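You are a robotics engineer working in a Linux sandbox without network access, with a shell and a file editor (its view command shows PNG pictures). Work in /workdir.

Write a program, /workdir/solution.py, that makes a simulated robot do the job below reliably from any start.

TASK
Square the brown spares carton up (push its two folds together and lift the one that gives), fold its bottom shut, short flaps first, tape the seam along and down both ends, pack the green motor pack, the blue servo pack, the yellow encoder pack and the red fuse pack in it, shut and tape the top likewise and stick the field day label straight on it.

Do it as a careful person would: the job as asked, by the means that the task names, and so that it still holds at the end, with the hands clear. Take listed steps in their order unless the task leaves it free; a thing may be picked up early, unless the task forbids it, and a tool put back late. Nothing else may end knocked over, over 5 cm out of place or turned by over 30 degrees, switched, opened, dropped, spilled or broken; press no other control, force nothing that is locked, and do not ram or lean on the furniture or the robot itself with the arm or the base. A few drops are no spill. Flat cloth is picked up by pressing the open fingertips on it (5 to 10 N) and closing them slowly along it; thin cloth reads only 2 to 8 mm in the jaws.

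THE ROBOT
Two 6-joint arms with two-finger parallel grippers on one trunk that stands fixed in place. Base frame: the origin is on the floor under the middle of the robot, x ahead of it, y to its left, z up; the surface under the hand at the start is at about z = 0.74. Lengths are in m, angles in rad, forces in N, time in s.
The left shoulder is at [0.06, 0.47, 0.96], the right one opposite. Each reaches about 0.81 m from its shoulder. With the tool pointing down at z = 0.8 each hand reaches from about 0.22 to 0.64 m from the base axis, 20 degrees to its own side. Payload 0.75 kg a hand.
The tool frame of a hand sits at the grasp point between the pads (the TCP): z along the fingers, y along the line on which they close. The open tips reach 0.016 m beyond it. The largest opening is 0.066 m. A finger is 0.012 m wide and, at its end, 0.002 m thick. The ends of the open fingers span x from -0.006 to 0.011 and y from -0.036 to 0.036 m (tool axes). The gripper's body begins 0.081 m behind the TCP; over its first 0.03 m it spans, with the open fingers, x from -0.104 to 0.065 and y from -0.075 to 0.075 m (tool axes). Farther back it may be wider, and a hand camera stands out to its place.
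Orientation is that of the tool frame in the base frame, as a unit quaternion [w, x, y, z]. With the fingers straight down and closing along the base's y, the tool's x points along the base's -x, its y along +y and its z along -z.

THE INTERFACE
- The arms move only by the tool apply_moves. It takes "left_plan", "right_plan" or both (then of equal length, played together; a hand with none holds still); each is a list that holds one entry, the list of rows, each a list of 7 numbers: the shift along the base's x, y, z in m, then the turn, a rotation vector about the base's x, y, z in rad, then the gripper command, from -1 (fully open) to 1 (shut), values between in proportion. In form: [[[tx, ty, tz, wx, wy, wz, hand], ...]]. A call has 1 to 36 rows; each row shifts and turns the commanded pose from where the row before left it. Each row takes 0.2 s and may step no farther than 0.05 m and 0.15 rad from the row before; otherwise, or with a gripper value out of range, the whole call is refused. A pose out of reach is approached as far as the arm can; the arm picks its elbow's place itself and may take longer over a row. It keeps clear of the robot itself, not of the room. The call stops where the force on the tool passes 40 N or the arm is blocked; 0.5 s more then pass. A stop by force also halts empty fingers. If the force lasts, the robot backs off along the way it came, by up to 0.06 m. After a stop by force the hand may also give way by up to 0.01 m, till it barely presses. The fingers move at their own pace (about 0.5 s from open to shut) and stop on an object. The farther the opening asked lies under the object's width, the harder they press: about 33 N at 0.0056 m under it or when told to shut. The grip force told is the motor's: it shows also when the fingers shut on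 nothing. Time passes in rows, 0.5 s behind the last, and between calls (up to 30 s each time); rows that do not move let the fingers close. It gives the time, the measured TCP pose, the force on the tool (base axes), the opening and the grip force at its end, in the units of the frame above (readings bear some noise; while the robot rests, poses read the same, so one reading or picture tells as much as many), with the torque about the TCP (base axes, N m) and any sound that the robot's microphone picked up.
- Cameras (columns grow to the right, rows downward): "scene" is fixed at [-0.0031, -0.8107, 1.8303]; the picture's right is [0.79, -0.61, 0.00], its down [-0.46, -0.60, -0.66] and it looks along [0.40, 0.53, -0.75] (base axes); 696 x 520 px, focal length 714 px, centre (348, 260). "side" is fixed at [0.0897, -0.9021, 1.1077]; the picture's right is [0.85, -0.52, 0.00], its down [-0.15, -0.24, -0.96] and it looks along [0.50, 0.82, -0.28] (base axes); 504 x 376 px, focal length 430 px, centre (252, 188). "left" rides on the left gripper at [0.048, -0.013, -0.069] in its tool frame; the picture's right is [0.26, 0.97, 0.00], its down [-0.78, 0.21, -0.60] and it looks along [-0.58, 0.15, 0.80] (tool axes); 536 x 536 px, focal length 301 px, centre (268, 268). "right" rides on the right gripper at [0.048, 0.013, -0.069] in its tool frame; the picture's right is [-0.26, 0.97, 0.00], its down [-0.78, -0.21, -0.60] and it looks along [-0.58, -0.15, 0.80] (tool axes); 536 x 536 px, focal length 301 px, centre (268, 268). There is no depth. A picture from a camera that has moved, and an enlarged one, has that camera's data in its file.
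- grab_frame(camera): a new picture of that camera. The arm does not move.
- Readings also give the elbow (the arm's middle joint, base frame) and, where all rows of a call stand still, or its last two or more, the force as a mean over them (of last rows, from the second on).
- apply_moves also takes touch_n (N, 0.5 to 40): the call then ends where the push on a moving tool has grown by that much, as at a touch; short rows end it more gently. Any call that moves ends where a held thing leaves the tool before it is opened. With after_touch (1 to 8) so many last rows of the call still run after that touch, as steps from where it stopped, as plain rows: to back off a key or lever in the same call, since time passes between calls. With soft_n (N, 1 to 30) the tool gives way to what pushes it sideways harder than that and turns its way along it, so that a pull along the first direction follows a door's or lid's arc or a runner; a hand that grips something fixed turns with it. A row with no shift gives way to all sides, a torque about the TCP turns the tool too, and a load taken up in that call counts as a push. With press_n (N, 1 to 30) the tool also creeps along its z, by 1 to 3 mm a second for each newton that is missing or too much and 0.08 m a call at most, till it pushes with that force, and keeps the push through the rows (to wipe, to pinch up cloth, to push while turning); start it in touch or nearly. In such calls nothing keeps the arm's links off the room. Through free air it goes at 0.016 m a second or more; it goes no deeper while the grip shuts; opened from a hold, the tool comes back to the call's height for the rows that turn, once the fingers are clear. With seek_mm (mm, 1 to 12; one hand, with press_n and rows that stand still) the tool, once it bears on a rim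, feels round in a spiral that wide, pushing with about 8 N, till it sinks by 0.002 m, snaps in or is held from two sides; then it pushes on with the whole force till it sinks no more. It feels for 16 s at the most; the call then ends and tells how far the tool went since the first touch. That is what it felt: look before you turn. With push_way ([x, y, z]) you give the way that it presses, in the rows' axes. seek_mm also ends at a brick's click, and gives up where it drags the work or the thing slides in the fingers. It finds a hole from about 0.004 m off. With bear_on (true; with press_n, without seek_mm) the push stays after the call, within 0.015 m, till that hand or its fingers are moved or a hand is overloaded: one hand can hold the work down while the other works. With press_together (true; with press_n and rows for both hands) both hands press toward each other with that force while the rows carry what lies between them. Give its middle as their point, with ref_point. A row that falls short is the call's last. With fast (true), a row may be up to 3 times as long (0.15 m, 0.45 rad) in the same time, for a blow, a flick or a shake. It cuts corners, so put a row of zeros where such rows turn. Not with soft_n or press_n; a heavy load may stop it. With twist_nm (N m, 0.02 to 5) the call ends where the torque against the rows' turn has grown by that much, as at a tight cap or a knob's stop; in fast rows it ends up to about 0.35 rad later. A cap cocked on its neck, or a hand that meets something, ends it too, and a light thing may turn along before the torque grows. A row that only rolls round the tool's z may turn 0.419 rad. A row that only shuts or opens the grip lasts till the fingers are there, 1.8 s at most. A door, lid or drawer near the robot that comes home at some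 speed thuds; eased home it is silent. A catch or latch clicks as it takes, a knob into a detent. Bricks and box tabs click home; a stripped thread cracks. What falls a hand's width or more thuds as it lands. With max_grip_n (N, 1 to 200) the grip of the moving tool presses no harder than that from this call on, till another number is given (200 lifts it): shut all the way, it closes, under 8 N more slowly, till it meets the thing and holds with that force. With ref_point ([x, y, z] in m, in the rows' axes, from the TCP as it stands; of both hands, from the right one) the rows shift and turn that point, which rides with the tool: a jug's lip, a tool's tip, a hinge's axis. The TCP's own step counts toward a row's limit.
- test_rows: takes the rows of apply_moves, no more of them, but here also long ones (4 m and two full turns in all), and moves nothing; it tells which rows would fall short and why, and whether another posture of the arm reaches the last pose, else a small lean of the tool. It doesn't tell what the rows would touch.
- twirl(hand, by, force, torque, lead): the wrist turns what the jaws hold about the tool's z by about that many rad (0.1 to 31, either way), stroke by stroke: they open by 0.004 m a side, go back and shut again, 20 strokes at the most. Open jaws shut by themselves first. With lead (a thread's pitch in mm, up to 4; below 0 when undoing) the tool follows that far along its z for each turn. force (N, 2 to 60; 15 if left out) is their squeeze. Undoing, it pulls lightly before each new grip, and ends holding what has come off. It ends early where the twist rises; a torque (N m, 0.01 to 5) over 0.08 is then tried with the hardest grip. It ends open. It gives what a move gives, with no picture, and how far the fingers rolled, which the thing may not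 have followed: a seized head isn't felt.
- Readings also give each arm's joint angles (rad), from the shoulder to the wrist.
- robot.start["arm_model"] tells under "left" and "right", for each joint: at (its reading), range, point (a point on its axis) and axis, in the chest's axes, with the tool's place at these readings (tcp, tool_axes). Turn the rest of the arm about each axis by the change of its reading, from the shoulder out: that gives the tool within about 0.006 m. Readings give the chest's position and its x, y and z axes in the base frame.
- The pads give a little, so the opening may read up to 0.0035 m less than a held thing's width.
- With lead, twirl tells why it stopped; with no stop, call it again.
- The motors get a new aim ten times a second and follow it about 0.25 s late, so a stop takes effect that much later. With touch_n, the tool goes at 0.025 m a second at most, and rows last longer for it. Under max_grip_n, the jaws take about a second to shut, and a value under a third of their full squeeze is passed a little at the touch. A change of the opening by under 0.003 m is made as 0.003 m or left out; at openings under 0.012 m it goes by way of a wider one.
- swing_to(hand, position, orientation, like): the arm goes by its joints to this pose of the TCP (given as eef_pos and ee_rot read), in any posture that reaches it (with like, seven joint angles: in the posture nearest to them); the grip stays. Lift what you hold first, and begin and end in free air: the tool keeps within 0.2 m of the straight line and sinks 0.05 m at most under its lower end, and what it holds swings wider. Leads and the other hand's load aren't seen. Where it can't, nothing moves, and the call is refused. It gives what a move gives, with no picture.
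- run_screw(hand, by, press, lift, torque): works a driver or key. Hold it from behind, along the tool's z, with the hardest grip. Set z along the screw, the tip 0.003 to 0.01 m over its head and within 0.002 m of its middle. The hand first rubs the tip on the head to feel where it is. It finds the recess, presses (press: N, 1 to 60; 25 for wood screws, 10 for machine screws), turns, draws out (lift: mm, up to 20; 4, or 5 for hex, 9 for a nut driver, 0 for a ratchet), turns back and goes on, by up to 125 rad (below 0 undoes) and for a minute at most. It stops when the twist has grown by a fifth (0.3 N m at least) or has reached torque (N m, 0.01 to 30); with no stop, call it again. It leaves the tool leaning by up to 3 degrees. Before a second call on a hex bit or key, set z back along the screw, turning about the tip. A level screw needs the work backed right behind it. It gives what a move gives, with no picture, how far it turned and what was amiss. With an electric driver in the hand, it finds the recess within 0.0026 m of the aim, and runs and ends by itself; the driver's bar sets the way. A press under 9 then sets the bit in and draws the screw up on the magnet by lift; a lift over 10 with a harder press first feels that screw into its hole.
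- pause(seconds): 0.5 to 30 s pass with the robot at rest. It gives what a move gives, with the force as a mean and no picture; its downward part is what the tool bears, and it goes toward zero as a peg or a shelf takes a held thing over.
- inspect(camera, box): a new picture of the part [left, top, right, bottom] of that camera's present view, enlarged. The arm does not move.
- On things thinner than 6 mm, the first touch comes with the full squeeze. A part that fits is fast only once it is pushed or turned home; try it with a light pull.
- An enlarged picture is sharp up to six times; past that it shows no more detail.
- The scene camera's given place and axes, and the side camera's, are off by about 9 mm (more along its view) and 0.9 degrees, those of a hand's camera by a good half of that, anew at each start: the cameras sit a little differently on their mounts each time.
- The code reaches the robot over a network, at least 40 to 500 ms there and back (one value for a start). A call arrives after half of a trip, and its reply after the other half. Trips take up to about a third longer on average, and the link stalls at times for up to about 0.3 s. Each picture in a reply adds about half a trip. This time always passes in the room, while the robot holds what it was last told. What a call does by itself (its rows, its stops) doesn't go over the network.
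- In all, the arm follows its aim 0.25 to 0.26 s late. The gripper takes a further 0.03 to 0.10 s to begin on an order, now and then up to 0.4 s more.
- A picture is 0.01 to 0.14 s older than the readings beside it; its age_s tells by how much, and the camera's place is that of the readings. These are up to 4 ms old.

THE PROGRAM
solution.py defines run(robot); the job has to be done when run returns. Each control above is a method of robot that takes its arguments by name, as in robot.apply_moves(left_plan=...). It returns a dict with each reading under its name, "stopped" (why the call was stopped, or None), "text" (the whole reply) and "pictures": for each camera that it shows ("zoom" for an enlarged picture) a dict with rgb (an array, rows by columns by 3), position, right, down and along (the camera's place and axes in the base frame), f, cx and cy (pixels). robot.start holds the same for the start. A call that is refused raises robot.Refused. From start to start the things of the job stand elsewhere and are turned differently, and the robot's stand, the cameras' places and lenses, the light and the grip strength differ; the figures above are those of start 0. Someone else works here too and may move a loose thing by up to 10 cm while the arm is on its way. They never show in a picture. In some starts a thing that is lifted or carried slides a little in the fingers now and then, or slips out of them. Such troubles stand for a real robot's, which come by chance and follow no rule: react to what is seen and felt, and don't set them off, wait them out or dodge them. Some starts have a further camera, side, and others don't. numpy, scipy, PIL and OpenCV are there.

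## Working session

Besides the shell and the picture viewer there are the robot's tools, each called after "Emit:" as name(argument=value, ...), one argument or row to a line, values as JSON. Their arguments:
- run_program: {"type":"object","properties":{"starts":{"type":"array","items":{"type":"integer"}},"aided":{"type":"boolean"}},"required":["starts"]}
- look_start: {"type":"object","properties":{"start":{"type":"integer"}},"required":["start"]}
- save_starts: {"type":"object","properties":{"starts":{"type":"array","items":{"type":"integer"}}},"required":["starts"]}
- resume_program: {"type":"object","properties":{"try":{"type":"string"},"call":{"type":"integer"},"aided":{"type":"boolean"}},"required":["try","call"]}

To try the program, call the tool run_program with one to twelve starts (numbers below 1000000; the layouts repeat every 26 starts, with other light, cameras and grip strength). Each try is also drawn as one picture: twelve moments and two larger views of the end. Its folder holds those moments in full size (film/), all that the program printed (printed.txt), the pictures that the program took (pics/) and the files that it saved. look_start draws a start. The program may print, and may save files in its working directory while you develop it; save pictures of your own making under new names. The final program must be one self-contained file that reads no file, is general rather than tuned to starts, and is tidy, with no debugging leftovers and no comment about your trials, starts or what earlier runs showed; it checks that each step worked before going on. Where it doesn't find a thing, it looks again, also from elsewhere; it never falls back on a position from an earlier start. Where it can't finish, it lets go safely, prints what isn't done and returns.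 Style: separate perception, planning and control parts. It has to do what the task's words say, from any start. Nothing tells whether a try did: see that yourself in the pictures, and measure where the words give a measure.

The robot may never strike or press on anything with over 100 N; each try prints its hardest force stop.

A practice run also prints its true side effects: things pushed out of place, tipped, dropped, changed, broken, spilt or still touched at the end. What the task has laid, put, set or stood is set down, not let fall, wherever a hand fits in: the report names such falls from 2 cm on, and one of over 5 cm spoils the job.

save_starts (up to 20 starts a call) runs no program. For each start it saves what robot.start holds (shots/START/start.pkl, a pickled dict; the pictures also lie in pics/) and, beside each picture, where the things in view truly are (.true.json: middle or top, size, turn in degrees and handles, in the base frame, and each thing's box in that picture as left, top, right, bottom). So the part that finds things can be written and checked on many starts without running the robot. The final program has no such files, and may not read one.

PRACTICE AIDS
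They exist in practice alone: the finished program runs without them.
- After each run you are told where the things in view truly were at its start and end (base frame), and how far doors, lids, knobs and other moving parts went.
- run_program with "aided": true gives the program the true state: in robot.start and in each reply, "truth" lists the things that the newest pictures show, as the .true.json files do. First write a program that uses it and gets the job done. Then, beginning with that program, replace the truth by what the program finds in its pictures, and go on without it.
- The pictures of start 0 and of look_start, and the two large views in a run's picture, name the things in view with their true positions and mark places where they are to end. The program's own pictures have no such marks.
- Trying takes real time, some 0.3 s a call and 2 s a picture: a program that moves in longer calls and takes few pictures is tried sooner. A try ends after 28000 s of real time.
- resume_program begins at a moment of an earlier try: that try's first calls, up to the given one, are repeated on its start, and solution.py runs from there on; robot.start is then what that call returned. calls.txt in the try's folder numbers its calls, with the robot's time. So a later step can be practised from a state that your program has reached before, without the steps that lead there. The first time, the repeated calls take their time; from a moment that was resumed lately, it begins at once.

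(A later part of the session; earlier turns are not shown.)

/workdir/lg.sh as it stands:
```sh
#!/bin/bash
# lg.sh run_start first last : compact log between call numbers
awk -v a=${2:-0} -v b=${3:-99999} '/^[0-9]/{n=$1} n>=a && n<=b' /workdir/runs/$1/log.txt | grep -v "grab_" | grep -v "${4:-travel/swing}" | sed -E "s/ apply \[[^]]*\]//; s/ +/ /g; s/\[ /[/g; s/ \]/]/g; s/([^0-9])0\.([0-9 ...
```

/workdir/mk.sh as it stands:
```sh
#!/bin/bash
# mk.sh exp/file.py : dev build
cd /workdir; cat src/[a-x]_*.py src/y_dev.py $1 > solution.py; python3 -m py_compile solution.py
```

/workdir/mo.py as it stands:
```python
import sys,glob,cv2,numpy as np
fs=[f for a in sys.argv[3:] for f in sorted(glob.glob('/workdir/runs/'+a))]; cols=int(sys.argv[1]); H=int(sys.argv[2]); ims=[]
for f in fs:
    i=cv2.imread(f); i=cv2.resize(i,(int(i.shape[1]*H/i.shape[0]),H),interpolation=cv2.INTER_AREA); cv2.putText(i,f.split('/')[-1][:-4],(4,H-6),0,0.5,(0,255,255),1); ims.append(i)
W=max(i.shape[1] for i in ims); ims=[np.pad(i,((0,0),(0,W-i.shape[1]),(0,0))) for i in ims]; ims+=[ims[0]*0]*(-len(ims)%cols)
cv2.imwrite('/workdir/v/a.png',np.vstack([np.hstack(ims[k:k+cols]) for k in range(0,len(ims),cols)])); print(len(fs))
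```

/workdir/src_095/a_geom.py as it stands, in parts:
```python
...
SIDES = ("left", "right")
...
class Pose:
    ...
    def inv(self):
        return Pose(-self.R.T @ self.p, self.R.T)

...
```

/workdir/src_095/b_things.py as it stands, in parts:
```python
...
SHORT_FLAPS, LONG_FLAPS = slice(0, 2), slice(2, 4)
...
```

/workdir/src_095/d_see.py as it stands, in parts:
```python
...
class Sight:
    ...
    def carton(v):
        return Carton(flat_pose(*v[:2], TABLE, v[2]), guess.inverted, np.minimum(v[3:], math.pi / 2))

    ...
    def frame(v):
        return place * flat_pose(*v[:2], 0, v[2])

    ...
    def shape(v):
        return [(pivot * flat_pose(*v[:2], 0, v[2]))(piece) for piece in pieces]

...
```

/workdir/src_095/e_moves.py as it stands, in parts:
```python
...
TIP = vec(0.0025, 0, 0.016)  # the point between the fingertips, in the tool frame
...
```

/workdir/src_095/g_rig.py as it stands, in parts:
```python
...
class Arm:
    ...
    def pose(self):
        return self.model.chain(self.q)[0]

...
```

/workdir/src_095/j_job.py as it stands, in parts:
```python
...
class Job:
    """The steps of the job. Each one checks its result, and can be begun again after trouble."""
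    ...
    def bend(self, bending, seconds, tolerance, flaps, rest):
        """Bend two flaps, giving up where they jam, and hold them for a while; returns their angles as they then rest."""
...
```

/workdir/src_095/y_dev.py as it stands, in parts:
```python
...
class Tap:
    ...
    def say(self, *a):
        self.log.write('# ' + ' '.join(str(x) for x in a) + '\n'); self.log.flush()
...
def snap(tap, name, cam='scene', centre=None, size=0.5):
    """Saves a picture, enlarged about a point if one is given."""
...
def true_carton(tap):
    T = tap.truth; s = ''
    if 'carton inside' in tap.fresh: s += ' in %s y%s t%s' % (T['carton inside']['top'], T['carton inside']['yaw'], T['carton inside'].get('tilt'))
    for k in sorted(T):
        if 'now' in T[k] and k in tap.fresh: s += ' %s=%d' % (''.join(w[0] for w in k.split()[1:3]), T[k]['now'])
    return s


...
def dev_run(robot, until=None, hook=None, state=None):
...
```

```bash
cd /workdir && for s in 13 14 12; do echo "=== $s"; n=$(grep "^# STEP 4" runs/095_start$s/log.txt | awk '{print $NF}'); W=210 ./lg.sh 095_start$s $n $((n+75)) "swing\|jaws\|find_" | awk '/TROUBLE|STEP 5/{print; exit} {print}' | tail -32; done
```

```text
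=== 13
284 422s g/bend/reach |l p[.419 -.058 .989] e[2 1 2] f[1 0 1] g0 |r p[.309 -.108 .989] e[0 -1 1] f[1 1 2] g0
285 423s bend/reach/settle |l p[.416 -.058 .986] e[-1 0 -1] f[-4 6 -1] g0
286 424s bend/reach/settle |l p[.416 -.061 .988] e[-1 -2 1] f[-3 5 -1] g0
287 425s spread/g/bend |l p[.426 -.053 .986] e[-7 -6 -2] f[2 -9 1] g0 |r p[.291 -.122 .988] e[-1 -2 -1] f[7 6 0] g0
288 426s spread/g/bend |l p[.437 -.043 .983] e[-6 -3 -6] f[-2 -6 4] g0 |r p[.28 -.13 .987] e[-2 -4 -3] f[8 6 -1] g0
289 427s spread/g/bend |l p[.438 -.042 .979] e[-13 -9 -7] f[-1 -9 4] g0 |r p[.273 -.138 .984] e[-1 -5 -3] f[9 8 1] g0
290 pause {'seconds': 3} 431s g/bend/pause |l p[.439 -.04 .98] e[-13 -8 -6] f[-2 -9 2] g0 |r p[.272 -.138 .985] e[-1 -5 -3] f[8 6 1] g0
291 433s spread/g/bend |l p[.429 -.049 1.067] e[1 2 0] f[-4 6 -2] g0 |r p[.297 -.116 1.068] e[0 -1 -1] f[1 1 -2] g0
298 inspe {'camera': 'scene', 'box': [129, 156, 413, 369]} 441s g/<lambda>/snap
306 449s g/bend/reach |l p[.314 -.015 .979] e[-1 0 1] f[-1 -1 1] g40 |r p[.47 -.27 .985] e[1 -3 2] f[0 1 2] g40
307 450s bend/reach/settle |l p[.315 -.016 .977] e[1 0 -1] f[-2 4 0] g40 |r p[.468 -.266 .981] e[-1 2 -2] f[-1 -1 2] g40
308 451s bend/reach/settle |r p[.469 -.268 .983] e[0 0 1] f[-4 -1 0] g40
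309 452s fold/g/bend |l p[.338 -.056 .988] e[0 -2 1] f[-5 8 0] g40 |r p[.45 -.24 .986] e[0 -3 -2] f[8 -2 1] g40
310 454s fold/g/bend |l p[.352 -.079 .971] e[-1 -1 -3] f[-5 8 1] g40 |r p[.437 -.217 .972] e[1 -4 -2] f[5 -2 2] g40
311 455s fold/g/bend |l p[.361 -.093 .944] e[-2 1 -4] f[-3 6 3] g40 |r p[.427 -.202 .945] e[1 -4 -3] f[2 -2 5] g40
312 457s fold/g/bend |l p[.359 -.091 .955] e[-1 -1 -3] f[0 -1 -2] g40 |r p[.43 -.205 .957] e[2 -3 -1] f[1 0 -2] g40
313 459s fold/g/bend |l p[.346 -.064 .955] e[2 0 -2] f[4 -6 1] g40 |r p[.444 -.228 .957] e[0 -1 0] f[-1 0 2] g40
314 460s fold/g/bend |l p[.35 -.072 .928] e[-1 3 -11] f[-4 7 5] g40 |r p[.437 -.219 .933] e[0 -3 -5] f[2 0 8] g40
315 462s fold/g/bend |l p[.349 -.069 .904] e[-2 7 -16] f[0 2 3] g40 |r p[.435 -.218 .916] e[-2 -2 -4] f[2 3 4] g40
316 463s fold/g/bend |l p[.347 -.067 .901] e[-1 4 -4] f[3 -3 4] g40 |r p[.439 -.222 .902] e[-1 -2 -2] f[0 8 5] g40
317 463s fold/g/bend |l p[.346 -.063 .899] e[1 2 1] f[4 -8 4] g40 |r p[.438 -.219 .9] e[-6 7 2] f[-2 10 5] g40
318 pause {'seconds': 10} 474s g/bend/pause |l p[.346 -.063 .9] e[1 2 1] f[6 -9 6] g40 |r p[.437 -.219 .9] e[-6 7 2] f[-3 8 4] g40
319 477s fold/g/bend |l p[.346 -.067 1.041] e[-1 1 -1] f[-1 4 -3] g40 |r p[.441 -.225 1.041] e[0 -1 -1] f[2 0 -2] g40
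326 inspe {'camera': 'scene', 'box': [129, 155, 412, 367]} 483s g/<lambda>/snap
334 493s g/bend/reach |l p[.481 -.036 .981] e[1 2 3] f[0 -1 2] g0 |r p[.255 -.158 .982] e[0 -2 1] f[0 0 2] g0
335 494s bend/reach/settle |l p[.478 -.039 .978] e[-2 -1 -1] f[-5 6 0] g0 |r p[.258 -.155 .98] e[3 1 -1] f[-1 -1 -1] g0
336 495s bend/reach/settle |l p[.48 -.037 .977] e[0 0 -1] f[-3 4 0] g0 |r p[.254 -.157 .982] e[-2 -1 1] f[4 3 -1] g0
337 496s fold/g/bend |l p[.456 -.052 .977] e[1 1 -6] f[7 -3 0] g0 |r p[.281 -.141 .986] e[1 0 1] f[-5 -5 -1] g0
338 497s fold/g/bend |l p[.433 -.065 .972] e[1 2 -11] f[6 0 2] g0 |r p[.307 -.129 .984] e[5 -2 -1] f[-6 -7 0] g0
339 499s fold/g/bend |l p[.426 -.07 .969] e[13 10 -6] f[7 2 7] g0 |r p[.321 -.117 .975] e[1 -2 -1] f[-8 -5 3] g0
340 500s fold/g/bend |l p[.427 -.069 .958] e[28 19 1] f[8 4 13] g0 |r p[.331 -.108 .954] e[-4 -2 -5] f[-8 -6 4] g0
# TROUBLE a flap jams
=== 14
280 539s g/bend/reach |l p[.421 -.057 .989] e[2 2 2] f[0 2 2] g0 |r p[.309 -.105 .988] e[-2 2 0] f[1 0 2] g0
281 540s bend/reach/settle |l p[.416 -.061 .986] e[-3 -2 -1] f[-4 6 -2] g0 |r p[.313 -.109 .988] e[2 -2 0] f[-3 -4 -1] g0
282 541s bend/reach/settle |l p[.418 -.059 .982] e[0 0 -5] f[4 -7 1] g0 |r p[.311 -.107 .989] e[0 0 1] f[-3 -3 -1] g0
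283 543s spread/g/bend |l p[.427 -.05 .981] e[-8 -4 -7] f[-2 -4 -1] g0 |r p[.294 -.12 .989] e[-1 -1 -1] f[7 6 1] g0
284 544s spread/g/bend |l p[.434 -.044 .979] e[-11 -5 -9] f[-5 -3 1] g0 |r p[.283 -.128 .987] e[-2 -1 -2] f[8 7 0] g0
285 546s spread/g/bend |l p[.437 -.042 .976] e[-16 -11 -9] f[-1 -11 2] g0 |r p[.275 -.135 .986] e[0 -2 -2] f[10 8 0] g0
286 pause {'seconds': 3} 549s g/bend/pause |l p[.437 -.042 .976] e[-16 -10 -10] f[-2 -10 2] g0 |r p[.275 -.136 .985] e[-1 -3 -3] f[10 8 0] g0
287 552s spread/g/bend |l p[.428 -.05 1.069] e[-2 0 2] f[-5 7 -4] g0 |r p[.3 -.116 1.068] e[1 -1 0] f[0 0 -2] g0
294 inspe {'camera': 'scene', 'box': [142, 164, 418, 370]} 562s g/<lambda>/snap
302 575s g/bend/reach |l p[.319 -.013 .978] e[-1 1 1] f[0 0 2] g40 |r p[.475 -.267 .983] e[1 -1 1] f[1 0 2] g40
303 576s bend/reach/settle |r p[.472 -.264 .98] e[-2 1 -2] f[-2 -1 1] g40
304 577s bend/reach/settle |r p[.476 -.265 .984] e[2 1 2] f[-1 -1 -2] g40
305 579s fold/g/bend |l p[.342 -.053 .99] e[-1 -1 3] f[-6 8 -1] g40 |r p[.456 -.236 .987] e[1 -1 -1] f[9 -1 1] g40
306 581s fold/g/bend |l p[.357 -.076 .974] e[-1 0 0] f[-4 6 2] g40 |r p[.442 -.214 .972] e[2 -3 -2] f[6 -2 2] g40
307 583s fold/g/bend |l p[.365 -.092 .947] e[-2 0 -2] f[-2 4 4] g40 |r p[.434 -.2 .948] e[3 -4 0] f[2 -1 6] g40
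308 585s fold/g/bend |l p[.364 -.088 .958] e[-1 0 0] f[1 -2 0] g40 |r p[.435 -.203 .958] e[2 -3 1] f[0 1 -2] g40
309 587s fold/g/bend |l p[.349 -.063 .956] e[0 -1 -1] f[3 -6 1] g40 |r p[.451 -.226 .959] e[1 0 2] f[1 0 2] g40
310 589s fold/g/bend |l p[.353 -.071 .932] e[-2 2 -7] f[-2 5 6] g40 |r p[.443 -.215 .935] e[0 -1 -4] f[2 0 8] g40
311 590s fold/g/bend |l p[.352 -.068 .907] e[-4 7 -13] f[-2 3 3] g40 |r p[.441 -.213 .917] e[-1 0 -4] f[3 4 5] g40
312 592s fold/g/bend |l p[.351 -.066 .902] e[-2 3 -2] f[2 -4 6] g40 |r p[.446 -.217 .904] e[1 1 0] f[1 8 5] g40
313 593s fold/g/bend |l p[.35 -.062 .902] e[0 2 3] f[4 -9 4] g40 |r p[.446 -.214 .904] e[-2 10 6] f[-2 11 6] g40
314 pause {'seconds': 10} 604s g/bend/pause |l p[.35 -.062 .902] e[0 2 4] f[5 -8 6] g40 |r p[.446 -.214 .904] e[-3 10 6] f[-2 10 4] g40
315 607s fold/g/bend |l p[.35 -.066 1.038] e[-1 0 -5] f[-2 3 -2] g40 |r p[.447 -.221 1.042] e[0 0 0] f[0 0 -3] g40
322 inspe {'camera': 'scene', 'box': [140, 164, 416, 370]} 616s g/<lambda>/snap
330 629s g/bend/reach |l p[.485 -.037 .983] e[1 2 4] f[1 1 1] g0 |r p[.257 -.154 .98] e[0 -1 -1] f[1 0 2] g0
331 631s bend/reach/settle |l p[.481 -.041 .975] e[-3 -2 -3] f[0 1 1] g0
332 632s bend/reach/settle |l p[.485 -.04 .981] e[1 -1 2] f[-2 1 -2] g0
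333 634s fold/g/bend |l p[.461 -.052 .976] e[2 2 -7] f[7 -4 -1] g0 |r p[.285 -.138 .984] e[3 0 -1] f[-6 -4 -1] g0
334 636s fold/g/bend |l p[.438 -.064 .972] e[2 4 -11] f[4 1 1] g0 |r p[.312 -.128 .984] e[8 -3 -1] f[-6 -5 -2] g0
335 637s fold/g/bend |l p[.434 -.065 .966] e[18 14 -8] f[10 0 10] g0 |r p[.327 -.115 .973] e[3 -1 -3] f[-9 -6 3] g0
336 639s fold/g/bend |l p[.43 -.068 .957] e[28 21 -1] f[6 4 11] g0 |r p[.338 -.107 .953] e[1 -2 -6] f[-7 -6 4] g0
# TROUBLE a flap jams
=== 12
203 331s bend/reach/settle |l p[.413 -.062 .989] e[-3 -1 2] f[-4 6 -1] g0 |r p[.309 -.105 .986] e[0 0 -2] f[4 4 0] g0
204 332s bend/reach/settle |l p[.416 -.06 .986] e[1 0 -1] f[0 -1 2] g0 |r p[.31 -.105 .988] e[0 0 0] f[0 1 -2] g0
205 334s spread/g/bend |l p[.426 -.052 .985] e[-6 -4 -3] f[-3 -2 -1] g0 |r p[.29 -.121 .988] e[0 -3 -2] f[7 6 0] g0
206 335s spread/g/bend |l p[.434 -.046 .984] e[-8 -5 -4] f[-6 0 2] g0 |r p[.28 -.13 .986] e[-1 -5 -4] f[8 8 1] g0
207 336s spread/g/bend |l p[.443 -.04 .976] e[-8 -6 -9] f[0 -10 2] g0 |r p[.271 -.139 .983] e[-1 -7 -4] f[8 8 1] g0
208 pause {'seconds': 3} 339s g/bend/pause |l p[.443 -.038 .977] e[-8 -5 -9] f[-1 -8 1] g0 |r p[.27 -.139 .983] e[-1 -7 -4] f[8 6 1] g0
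209 342s spread/g/bend |l p[.427 -.053 1.069] e[-1 -2 2] f[-5 7 -2] g0 |r p[.298 -.114 1.067] e[3 0 -1] f[1 0 -2] g0
216 inspe {'camera': 'scene', 'box': [204, 129, 481, 336]} 349s g/<lambda>/snap
224 358s g/bend/reach |l p[.317 -.026 .984] e[2 1 1] f[1 -1 2] g40 |r p[.48 -.262 .981] e[0 -1 -1] f[0 0 2] g40
225 359s bend/reach/settle |l p[.314 -.027 .982] e[-2 -1 -1] f[-2 5 -1] g40 |r p[.478 -.26 .984] e[-2 1 1] f[-6 -2 -1] g40
226 360s bend/reach/settle |l p[.317 -.027 .982] e[1 0 -1] f[3 -5 0] g40 |r p[.481 -.261 .983] e[2 0 1] f[-5 -2 -1] g40
227 362s fold/g/bend |l p[.337 -.058 .988] e[1 -2 1] f[-4 8 0] g40 |r p[.461 -.232 .984] e[2 0 -3] f[9 -2 2] g40
228 363s fold/g/bend |l p[.351 -.079 .974] e[-1 0 0] f[-4 7 2] g40 |r p[.446 -.211 .97] e[4 -3 -4] f[9 0 1] g40
229 364s fold/g/bend |l p[.362 -.093 .947] e[0 0 -2] f[-4 5 4] g40 |r p[.436 -.197 .945] e[4 -3 -3] f[3 -3 6] g40
230 366s fold/g/bend |l p[.359 -.09 .956] e[-1 0 -2] f[0 -1 -2] g40 |r p[.438 -.199 .956] e[3 -2 -1] f[1 -1 -1] g40
231 368s fold/g/bend |l p[.342 -.067 .956] e[0 -2 -1] f[3 -5 0] g40 |r p[.454 -.223 .957] e[1 0 0] f[1 -1 2] g40
232 370s fold/g/bend |l p[.347 -.074 .933] e[-3 1 -5] f[0 3 7] g40 |r p[.447 -.213 .933] e[1 -1 -5] f[3 1 9] g40
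233 371s fold/g/bend |l p[.349 -.07 .907] e[-2 7 -13] f[0 1 2] g40 |r p[.445 -.212 .914] e[0 -1 -6] f[3 5 4] g40
234 372s fold/g/bend |l p[.346 -.068 .898] e[-1 4 -6] f[1 -3 2] g40 |r p[.449 -.216 .901] e[1 -1 -3] f[2 8 5] g40
235 373s fold/g/bend |l p[.343 -.063 .898] e[0 3 -1] f[4 -6 3] g40 |r p[.448 -.213 .9] e[-3 8 2] f[-2 10 6] g40
236 pause {'seconds': 10} 383s g/bend/pause |l p[.344 -.063 .898] e[0 3 -1] f[4 -7 3] g40 |r p[.448 -.213 .9] e[-4 8 2] f[-2 10 5] g40
237 386s fold/g/bend |l p[.344 -.071 1.037] e[-1 -2 -6] f[-1 4 -1] g40 |r p[.452 -.218 1.041] e[2 0 -2] f[0 0 -2] g40
244 inspe {'camera': 'scene', 'box': [205, 130, 483, 337]} 393s g/<lambda>/snap
252 403s g/bend/reach |l p[.474 -.026 .979] e[1 1 3] f[0 -1 2] g0 |r p[.258 -.17 .98] e[0 0 0] f[0 0 1] g0
253 404s bend/reach/settle |l p[.472 -.028 .976] e[-1 0 -1] f[1 -1 2] g0
254 406s fold/g/bend |l p[.448 -.044 .976] e[-1 1 -5] f[2 1 -3] g0 |r p[.286 -.152 .983] e[5 0 -1] f[-5 -4 0] g0
255 407s fold/g/bend |l p[.425 -.062 .976] e[-2 0 -6] f[1 8 1] g0 |r p[.31 -.138 .983] e[8 -2 -2] f[-5 -7 0] g0
256 408s fold/g/bend |l p[.416 -.07 .969] e[7 6 -4] f[5 2 7] g0 |r p[.325 -.123 .973] e[5 -1 -4] f[-6 -7 4] g0
257 410s fold/g/bend |l p[.392 -.084 .948] e[-3 2 -8] f[2 1 6] g0 |r p[.336 -.113 .954] e[2 -2 -5] f[-5 -6 5] g0
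258 411s fold/g/bend |l p[.388 -.09 .932] e[1 2 -2] f[1 -1 12] g0 |r p[.34 -.109 .935] e[-1 -2 -3] f[-1 -3 13] g0
259 pause {'seconds': 8} 420s g/bend/pause |l p[.389 -.09 .933] e[1 2 -2] f[0 0 14] g0 |r p[.341 -.108 .935] e[0 -2 -3] f[-1 -4 14] g0
260 422s fold/g/bend |l p[.418 -.071 1.033] e[2 -1 -5] f[1 -1 -2] g0 |r p[.314 -.126 1.04] e[1 2 -2] f[1 0 -3] g0
```

```bash
cd /workdir && ls runs/095_start13/s_* runs/095_start14/s_* runs/095_start11/s_* runs/095_start15/s_* | tr '\n' ' '; python3 mo.py 3 420 "095_start13/s_*fail*" ; echo
```

```text
runs/095_start11/s_170_c.png runs/095_start11/s_196_c.png runs/095_start11/s_224_c.png runs/095_start11/s_248_c.png runs/095_start11/s_273_c.png runs/095_start11/s_338_end.png runs/095_start11/s_340_end.png runs/095_start11/s_366_c.png runs/095_start11/s_392_c.png runs/095_start11/s_580_fail.png runs/095_start11/s_618_c.png runs/095_start11/s_631_fail.png runs/095_start11/s_662_c.png runs/095_start11/s_690_c.png runs/095_start11/s_703_fail.png runs/095_start11/s_734_c.png runs/095_start11/s_752_fail.png runs/095_start11/s_780_fail.png runs/095_start13/s_163_fail.png runs/095_start13/s_272_c.png runs/095_start13/s_298_c.png runs/095_start13/s_326_c.png runs/095_start13/s_341_fail.png runs/095_start13/s_373_c.png runs/095_start13/s_394_c.png runs/095_start13/s_420_c.png runs/095_start13/s_438_fail.png runs/095_start13/s_473_c.png runs/095_start13/s_494_c.png runs/095_start13/s_522_c.png runs/095_start13/s_543_c.png runs/095_start13/s_559_fail.png runs/095_start13/s_570_fail.png runs/095_start13/s_577_fail.png runs/095_start14/s_111_fail.png runs/095_start14/s_268_c.png runs/095_start14/s_294_c.png runs/095_start14/s_322_c.png runs/095_start14/s_337_fail.png runs/095_start14/s_373_c.png runs/095_start14/s_395_c.png runs/095_start14/s_423_c.png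 runs/095_start14/s_439_fail.png runs/095_start14/s_471_c.png runs/095_start14/s_476_fail.png runs/095_start14/s_493_fail.png runs/095_start14/s_523_c.png runs/095_start14/s_535_fail.png runs/095_start15/s_056_fail.png runs/095_start15/s_166_fail.png runs/095_start15/s_194_fail.png runs/095_start15/s_257_c.png runs/095_start15/s_283_c.png runs/095_start15/s_284_fail.png runs/095_start15/s_311_c.png runs/095_start15/s_339_c.png runs/095_start15/s_363_c.png runs/095_start15/s_389_c.png runs/095_start15/s_452_end.png runs/095_start15/s_454_end.png runs/095_start15/s_480_c.png runs/095_start15/s_506_c.png runs/095_start15/s_646_fail.png runs/095_start15/s_797_c.png runs/095_start15/s_808_fail.png 6
```

```bash
cd /workdir && python3 - <<'E'
import cv2,numpy as np
fs=['095_start13/s_341_fail','095_start14/s_337_fail','095_start11/s_631_fail','095_start15/s_808_fail']
ims=[cv2.resize(cv2.imread('runs/%s.png'%f)[110:390,120:480],None,fx=2,fy=2,interpolation=cv2.INTER_CUBIC) for f in fs]
cv2.imwrite('v/a.png',np.vstack([np.hstack(ims[:2]),np.hstack(ims[2:])]))
E
```

```text
(no output)
```

View /workdir/v/a.png

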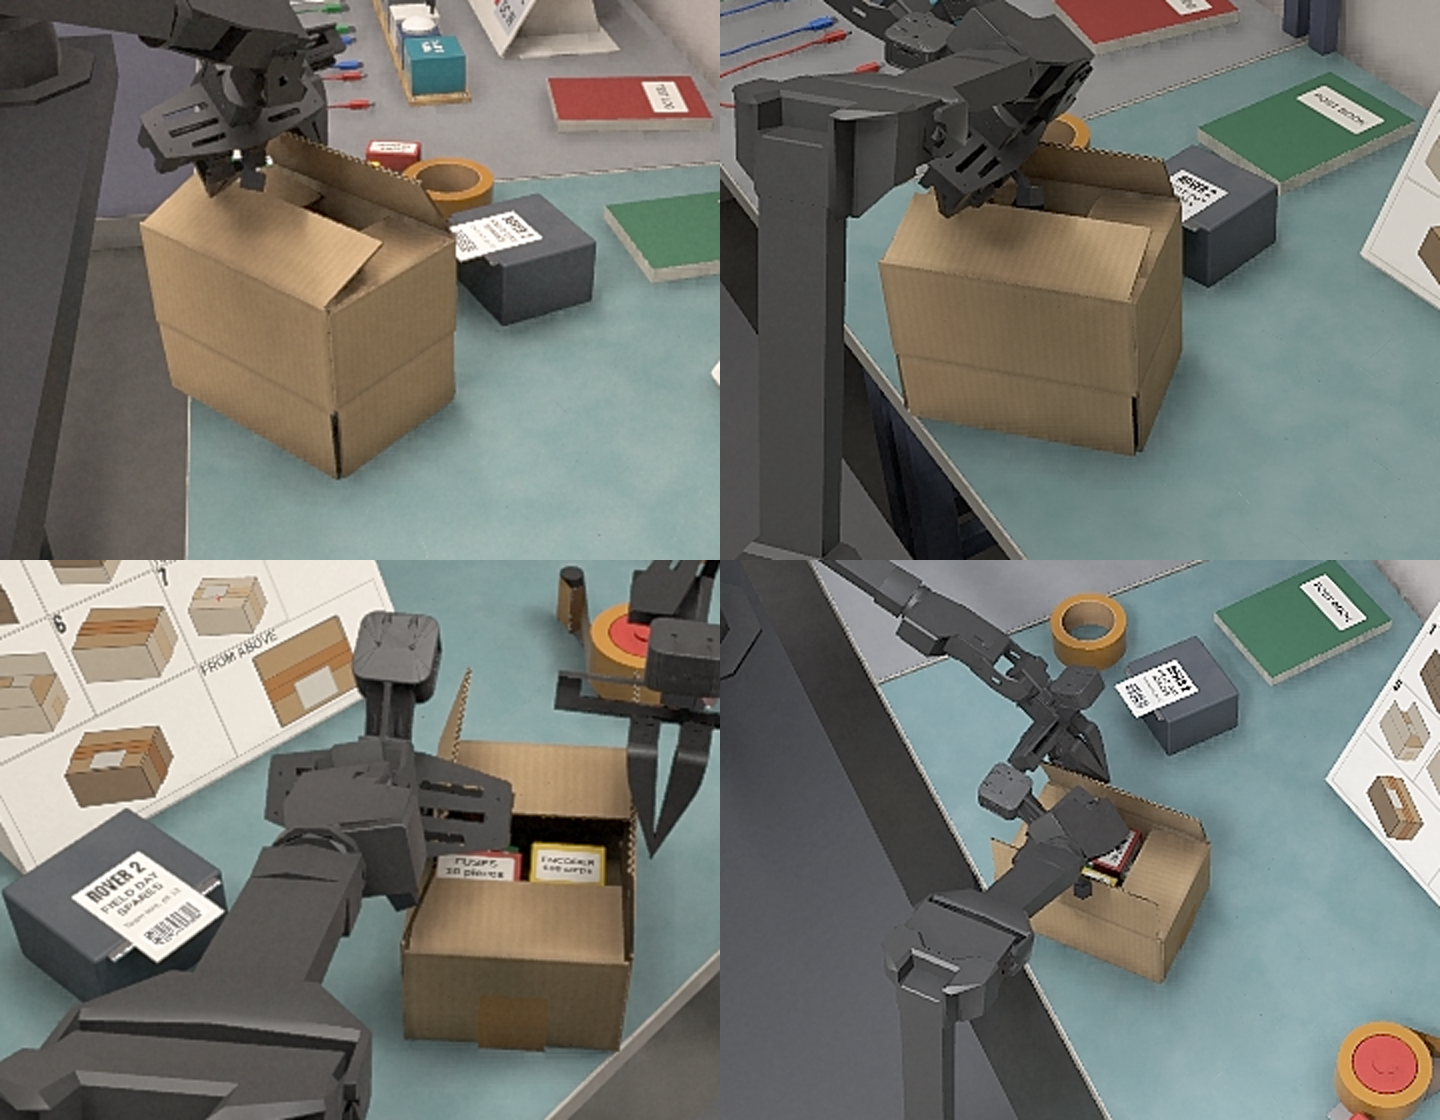

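```bash
cd /workdir && ls runs/095_start13/state_04* runs/095_start11/state_12* runs/095_start15/state_12* runs/095_start14/state_04* runs/095_start16/state_04* | tr '\n' ' '; cat exp/q4.py; cat > exp/q6.py <<'E'
def hook(job,tap):
    f=Job.expect
    def g(self,sides,tol,c):
        if 'jam' in c:
            snap(tap,'z','scene',job.carton.frame((0,0.05,0.2)),0.3)
            if 'side' in tap.cams: snap(tap,'z','side',job.carton.frame((0,0.05,0.2)),0.3)
            snap(tap,'l','left'); snap(tap,'r','right')
            tap.say('T',true_carton(tap), [ (job.carton.frame.inv()(job.rig[s].pose(TIP))*1000).round() for s in SIDES])
        f(self,sides,tol,c)
    Job.expect=g
    try: job.bend(folding_long, 8, 0.025, LONG_FLAPS, 48)
    except Trouble: pass
    return True
def run(robot):
    dev_run(robot, hook=hook, state='095_start13:326')
E
./mk.sh exp/q6.py; W=220 ./lg.sh 095_start11 612 632 "swing\|jaws"; W=220 ./lg.sh 095_start15 790 810 "swing\|jaws"
```

```text
runs/095_start11/state_12_558.pkl runs/095_start11/state_12_563.pkl runs/095_start11/state_12_590.pkl runs/095_start11/state_12_618.pkl runs/095_start11/state_12_641.pkl runs/095_start11/state_12_662.pkl runs/095_start11/state_12_690.pkl runs/095_start11/state_12_713.pkl runs/095_start11/state_12_734.pkl runs/095_start11/state_12_762.pkl runs/095_start13/state_04_272.pkl runs/095_start13/state_04_276.pkl runs/095_start13/state_04_298.pkl runs/095_start13/state_04_326.pkl runs/095_start13/state_04_351.pkl runs/095_start13/state_04_373.pkl runs/095_start13/state_04_394.pkl runs/095_start13/state_04_420.pkl runs/095_start13/state_04_448.pkl runs/095_start13/state_04_473.pkl runs/095_start13/state_04_494.pkl runs/095_start13/state_04_522.pkl runs/095_start13/state_04_543.pkl runs/095_start13/state_04_569.pkl runs/095_start13/state_04_576.pkl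 runs/095_start14/state_04_268.pkl runs/095_start14/state_04_272.pkl runs/095_start14/state_04_294.pkl runs/095_start14/state_04_322.pkl runs/095_start14/state_04_347.pkl runs/095_start14/state_04_373.pkl runs/095_start14/state_04_395.pkl runs/095_start14/state_04_423.pkl runs/095_start14/state_04_449.pkl runs/095_start14/state_04_471.pkl runs/095_start14/state_04_483.pkl runs/095_start14/state_04_502.pkl runs/095_start14/state_04_523.pkl runs/095_start15/state_12_766.pkl runs/095_start15/state_12_771.pkl runs/095_start15/state_12_797.pkl runs/095_start16/state_04_166.pkl runs/095_start16/state_04_170.pkl runs/095_start16/state_04_192.pkl runs/095_start16/state_04_220.pkl runs/095_start16/state_04_244.pkl runs/095_start16/state_04_251.pkl runs/095_start16/state_04_258.pkl runs/095_start16/state_04_265.pkl def hook(job,tap):
    p=Rig.pause
    def pause(self,s):
        p(self,s); snap(tap,'hold','scene',job.carton.frame((0,0,0.15)),0.5); tap.say('held',true_carton(tap))
    Rig.pause=pause
    e=Job.expect
    def expect(self,sides,tol,c):
        if 'jam' in c: tap.grab_frame(camera='scene'); tap.say(true_carton(tap), *[(1000*job.carton.frame.inv()(job.rig[s].pose(TIP))).round() for s in SIDES])
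        e(self,sides,tol,c)
    Job.expect=expect
    try: job.fold()
    except Trouble as e: print(e)
    snap(tap,'end','scene',job.carton.frame((0,0,0.15)),0.5)
    return True
def run(robot):
    dev_run(robot, hook=hook, state='085_start0:188')
# find_carton carton(.409 -.136 34.4) up [90. 90. -52. -52.] .1s TRUE in [.403, -.135, .748] y-56.0 tNone bb=90 bt=-48 bw=92 ft=-52 lb=89 lt=94 lw=87 rt=94 rw=87
618 inspe {'camera': 'scene', 'box': [209, 113, 550, 367]} 963s g/<lambda>/snap
626 974s g/bend/reach |l p[.525 -.005 .876] e[3 3 3] f[0 0 2] g0 |r p[.237 -.182 .876] e[-2 -3 1] f[2 0 2] g0
627 974s bend/reach/settle |l p[.519 -.01 .873] e[-3 -2 0] f[-4 4 0] g0 |r p[.239 -.179 .875] e[1 1 -1] f[-2 0 0] g0
628 975s bend/reach/settle |l p[.522 -.008 .872] e[0 0 -1] f[3 -3 0] g0
629 977s fold/g/bend |l p[.496 -.024 .885] e[-3 0 -5] f[6 -2 -1] g0 |r p[.267 -.16 .895] e[6 4 3] f[-3 -2 -1] g0
630 979s fold/g/bend |l p[.447 -.058 .9] e[-21 -13 -10] f[5 -3 -2] g0 |r p[.304 -.136 .913] e[11 6 2] f[-5 -3 0] g0
# TROUBLE a flap jams
632 982s rec/recover/withdraw |l p[.441 -.041 1.024] e[4 1 -3] f[1 0 -2] g0
790 1185s fold/g/bend |l p[.356 -.063 .966] e[-2 -1 -3] f[1 0 -2] g40 |r p[.462 -.211 .968] e[1 1 -2] f[1 0 -3] g40
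# find_carton carton(.410 -.133 34.7) up [90. 90. -52. -54.] .2s TRUE in [.403, -.125, .748] y-55.0 tNone bt=-50 bw=92 fb=90 ft=-53 lb=89 lt=94 lw=87 rt=93 rw=87
797 inspe {'camera': 'scene', 'box': [217, 194, 422, 347]} 1191s g/<lambda>/snap
805 1201s g/bend/reach |l p[.522 -.003 .873] e[0 1 0] f[1 0 1] g0 |r p[.238 -.177 .872] e[0 1 -1] f[1 0 1] g0
806 1203s fold/g/bend |l p[.497 -.02 .886] e[-3 -1 -4] f[6 -2 -1] g0 |r p[.265 -.159 .892] e[5 3 2] f[-1 0 -2] g0
807 1205s fold/g/bend |l p[.448 -.055 .903] e[-20 -14 -6] f[7 -4 -1] g0 |r p[.302 -.137 .914] e[10 4 3] f[-4 -3 0] g0
# TROUBLE a flap jams
```

Emit:
resume_program(
  try="095_start13",
  call=326,
  aided=true,
)

```text
start 13: the program ran to its end; ended at 503 s after 30 calls; force stops 0; side effects: sp carton back bottom is still touched; sp carton front bottom is still touched; picture: runs/096_start13/film.png
truly, at the start (base frame, m): green motor pack middle [0.353, 0.005, 0.76], turned -99.0 degrees; brown spares carton inside top [0.488, -0.206, 0.818], turned -145.0 degrees; blue servo pack middle [0.343, -0.109, 0.757], turned -13.0 degrees; yellow encoder pack middle [0.369, 0.156, 0.759], turned -156.0 degrees; red fuse pack middle [0.465, 0.024, 0.752], turned 93.0 degrees; field day label middle [0.59, -0.005, 0.815], turned -73.0 degrees; brown spares carton back wall middle [0.39, -0.328, 0.751], turned to 178.0 degrees (shut 90.0, open 0.0); brown spares carton right wall middle [0.361, -0.348, 0.744], turned to 2.0 degrees (shut 90.0, open 0.0); brown spares carton back bottom flap middle [0.34, -0.254, 0.751], turned to 0.0 degrees (shut 90.0, open 0.0); brown spares carton right bottom flap middle [0.313, -0.277, 0.744], turned to -0.0 degrees (shut 90.0, open 0.0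); brown spares carton back top flap middle [0.441, -0.401, 0.751], turned to 0.0 degrees (shut 90.0, open 0.0); brown spares carton right top flap middle [0.41, -0.417, 0.744], turned to -0.0 degrees (shut 90.0, open 0.0); brown spares carton front bottom flap middle [0.463, -0.169, 0.742], turned to 0.0 degrees (shut 90.0, open 0.0); brown spares carton left wall middle [0.543, -0.223, 0.748], turned to 2.0 degrees (shut 90.0, open 0.0); brown spares carton front top flap middle [0.564, -0.316, 0.742], turned to 0.0 degrees (shut 90.0, open 0.0); brown spares carton left bottom flap middle [0.494, -0.153, 0.748], turned to 0.0 degrees (shut 90.0, open 0.0)
truly, at the end (base frame, m): brown spares carton middle [0.334, -0.184, 0.866], turned -51.0 degrees; green motor pack middle [0.354, 0.301, 0.76], turned -29.0 degrees; brown spares carton inside top [0.394, -0.136, 0.911], turned -51.0 degrees; blue servo pack middle [0.412, 0.384, 0.757], turned -13.0 degrees; yellow encoder pack middle [0.474, 0.244, 0.759], turned -28.0 degrees; red fuse pack middle [0.534, 0.322, 0.752], turned 163.0 degrees; field day label middle [0.59, -0.005, 0.815], turned -73.0 degrees; brown spares carton back bottom flap middle [0.43, -0.107, 0.94], turned to 53.5 degrees (shut 90.0, open 0.0); brown spares carton left bottom flap middle [0.347, -0.078, 0.91], turned to 94.3 degrees (shut 90.0, open 0.0); brown spares carton front bottom flap middle [0.362, -0.161, 0.93], turned to 69.5 degrees (shut 90.0, open 0.0); brown spares carton back wall middle [0.454, -0.087, 0.866], turned to 90.2 degrees (shut 90.0, open 0.0); brown spares carton left wall middle [0.324, -0.049, 0.866], turned to 89.8 degrees (shut 90.0, open 0.0); brown spares carton right bottom flap middle [0.44, -0.193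, 0.911], turned to 94.0 degrees (shut 90.0, open 0.0); brown spares carton right wall middle [0.464, -0.222, 0.866], turned to 89.8 degrees (shut 90.0, open 0.0); brown spares carton left top flap middle [0.324, -0.049, 0.781], turned to 0.0 degrees (shut 90.0, open 0.0); brown spares carton back top flap middle [0.454, -0.087, 0.778], turned to 0.2 degrees (shut 90.0, open 0.0)
truly, parts that move: brown spares carton back wall turns from 90 (shut) to 0 (open) degrees: 178 at the start, 45 to 178 on the way, 90.2 at the end; brown spares carton right wall turns from 90 (shut) to 0 (open) degrees: 2 at the start, 2 to 135 on the way, 89.8 at the end; brown spares carton back bottom flap turns from 90 (shut) to 0 (open) degrees: 0 at the start, -29.7 to 53.5 on the way, 53.5 at the end; brown spares carton right bottom flap turns from 90 (shut) to 0 (open) degrees: -0 at the start, -0 to 155.1 on the way, 94 at the end; brown spares carton back top flap turns from 90 (shut) to 0 (open) degrees: 0 at the start, -0.6 to 0.8 on the way, 0.2 at the end; brown spares carton right top flap turns from 90 (shut) to 0 (open) degrees: -0 at the start, -0.1 to 0.2 on the way, -0.1 at the end; brown spares carton front bottom flap turns from 90 (shut) to 0 (open) degrees: 0 at the start, -22.9 to 69.5 on the way, 69.5 at the end; brown spares carton left wall turns from 90 (shut) to 0 (open) degrees: 2 at the start, 2 to 135 on the way, 89.8 at the end
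```

```bash
cd /workdir && grep "^# T" runs/096_start13/log.txt; W=220 ./lg.sh 096_start13 330 400 "swing\|jaws\|inspe\|# T"; ls runs/096_start13/s_*; python3 - <<'E'
import cv2,numpy as np,glob
fs=sorted(glob.glob('runs/096_start13/s_*'))
n=len(fs)//4
rows=[]
for k in (1,2,3):
    rows.append(np.hstack([cv2.resize(cv2.imread(f),None,fx=400/cv2.imread(f).shape[0],fy=400/cv2.imread(f).shape[0]) for f in fs[k*n:(k+1)*n]]))
cv2.imwrite('v/a.png',np.vstack(rows))
E
```

```text
# T  in [0.388, -0.135, 0.911] y-53.0 tNone bb=-1 bt=0 bw=92 fb=2 ft=0 lb=94 lw=87 rb=94 rw=87 [array([101.,  33., 222.]), array([-92.,  67., 232.])]
# T  in [0.395, -0.132, 0.911] y-48.0 tNone bb=20 bt=0 bw=92 fb=18 lb=94 lt=0 lw=87 rb=94 rw=87 [array([ 75.,  34., 218.]), array([-64.,  63., 229.])]
# T  in [0.397, -0.13, 0.911] y-48.0 tNone bb=29 bt=0 bw=92 fb=41 lb=94 lt=0 lw=87 rb=94 rw=87 [array([ 69.,  34., 214.]), array([-45.,  66., 220.])]
# T  in [0.394, -0.136, 0.911] y-51.0 tNone bb=53 bt=0 bw=90 fb=69 lb=94 lt=0 lw=89 rb=94 rw=89 [array([ 60.,  32., 204.]), array([-32.,  68., 200.])]
# TROUBLE a flap jams
334 493s hook/bend/reach |l p[.482 -.035 .982] e[2 3 3] f[0 -1 2] g0 |r p[.256 -.157 .982] e[1 -2 0] f[0 0 1] g0
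335 494s bend/reach/settle |l p[.476 -.04 .976] e[-3 -3 -2] f[-4 4 -1] g0 |r p[.255 -.156 .98] e[-1 -1 -1] f[1 0 2] g0
336 495s bend/reach/settle |l p[.481 -.038 .977] e[1 0 -1] f[4 -6 0] g0 |r p[.256 -.155 .983] e[1 1 1] f[-3 -2 -1] g0
337 496s dev_run/hook/bend |l p[.456 -.051 .975] e[1 2 -8] f[4 -2 -1] g0 |r p[.284 -.139 .987] e[4 1 2] f[-5 -3 -1] g0
342 498s dev_run/hook/bend |l p[.434 -.064 .971] e[2 3 -12] f[7 1 1] g0 |r p[.309 -.128 .984] e[7 -2 -1] f[-6 -7 0] g0
347 500s dev_run/hook/bend |l p[.428 -.067 .967] e[15 12 -8] f[6 4 9] g0 |r p[.324 -.115 .975] e[4 0 -1] f[-8 -6 3] g0
352 502s dev_run/hook/bend |l p[.421 -.074 .957] e[23 15 -1] f[7 2 10] g0 |r p[.334 -.106 .954] e[-1 0 -5] f[-6 -8 4] g0
runs/096_start13/s_338_z.png
runs/096_start13/s_339_z.png
runs/096_start13/s_340_l.png
runs/096_start13/s_341_r.png
runs/096_start13/s_343_z.png
runs/096_start13/s_344_z.png
runs/096_start13/s_345_l.png
runs/096_start13/s_346_r.png
runs/096_start13/s_348_z.png
runs/096_start13/s_349_z.png
runs/096_start13/s_350_l.png
runs/096_start13/s_351_r.png
runs/096_start13/s_353_z.png
runs/096_start13/s_354_z.png
runs/096_start13/s_355_l.png
runs/096_start13/s_356_r.png
```

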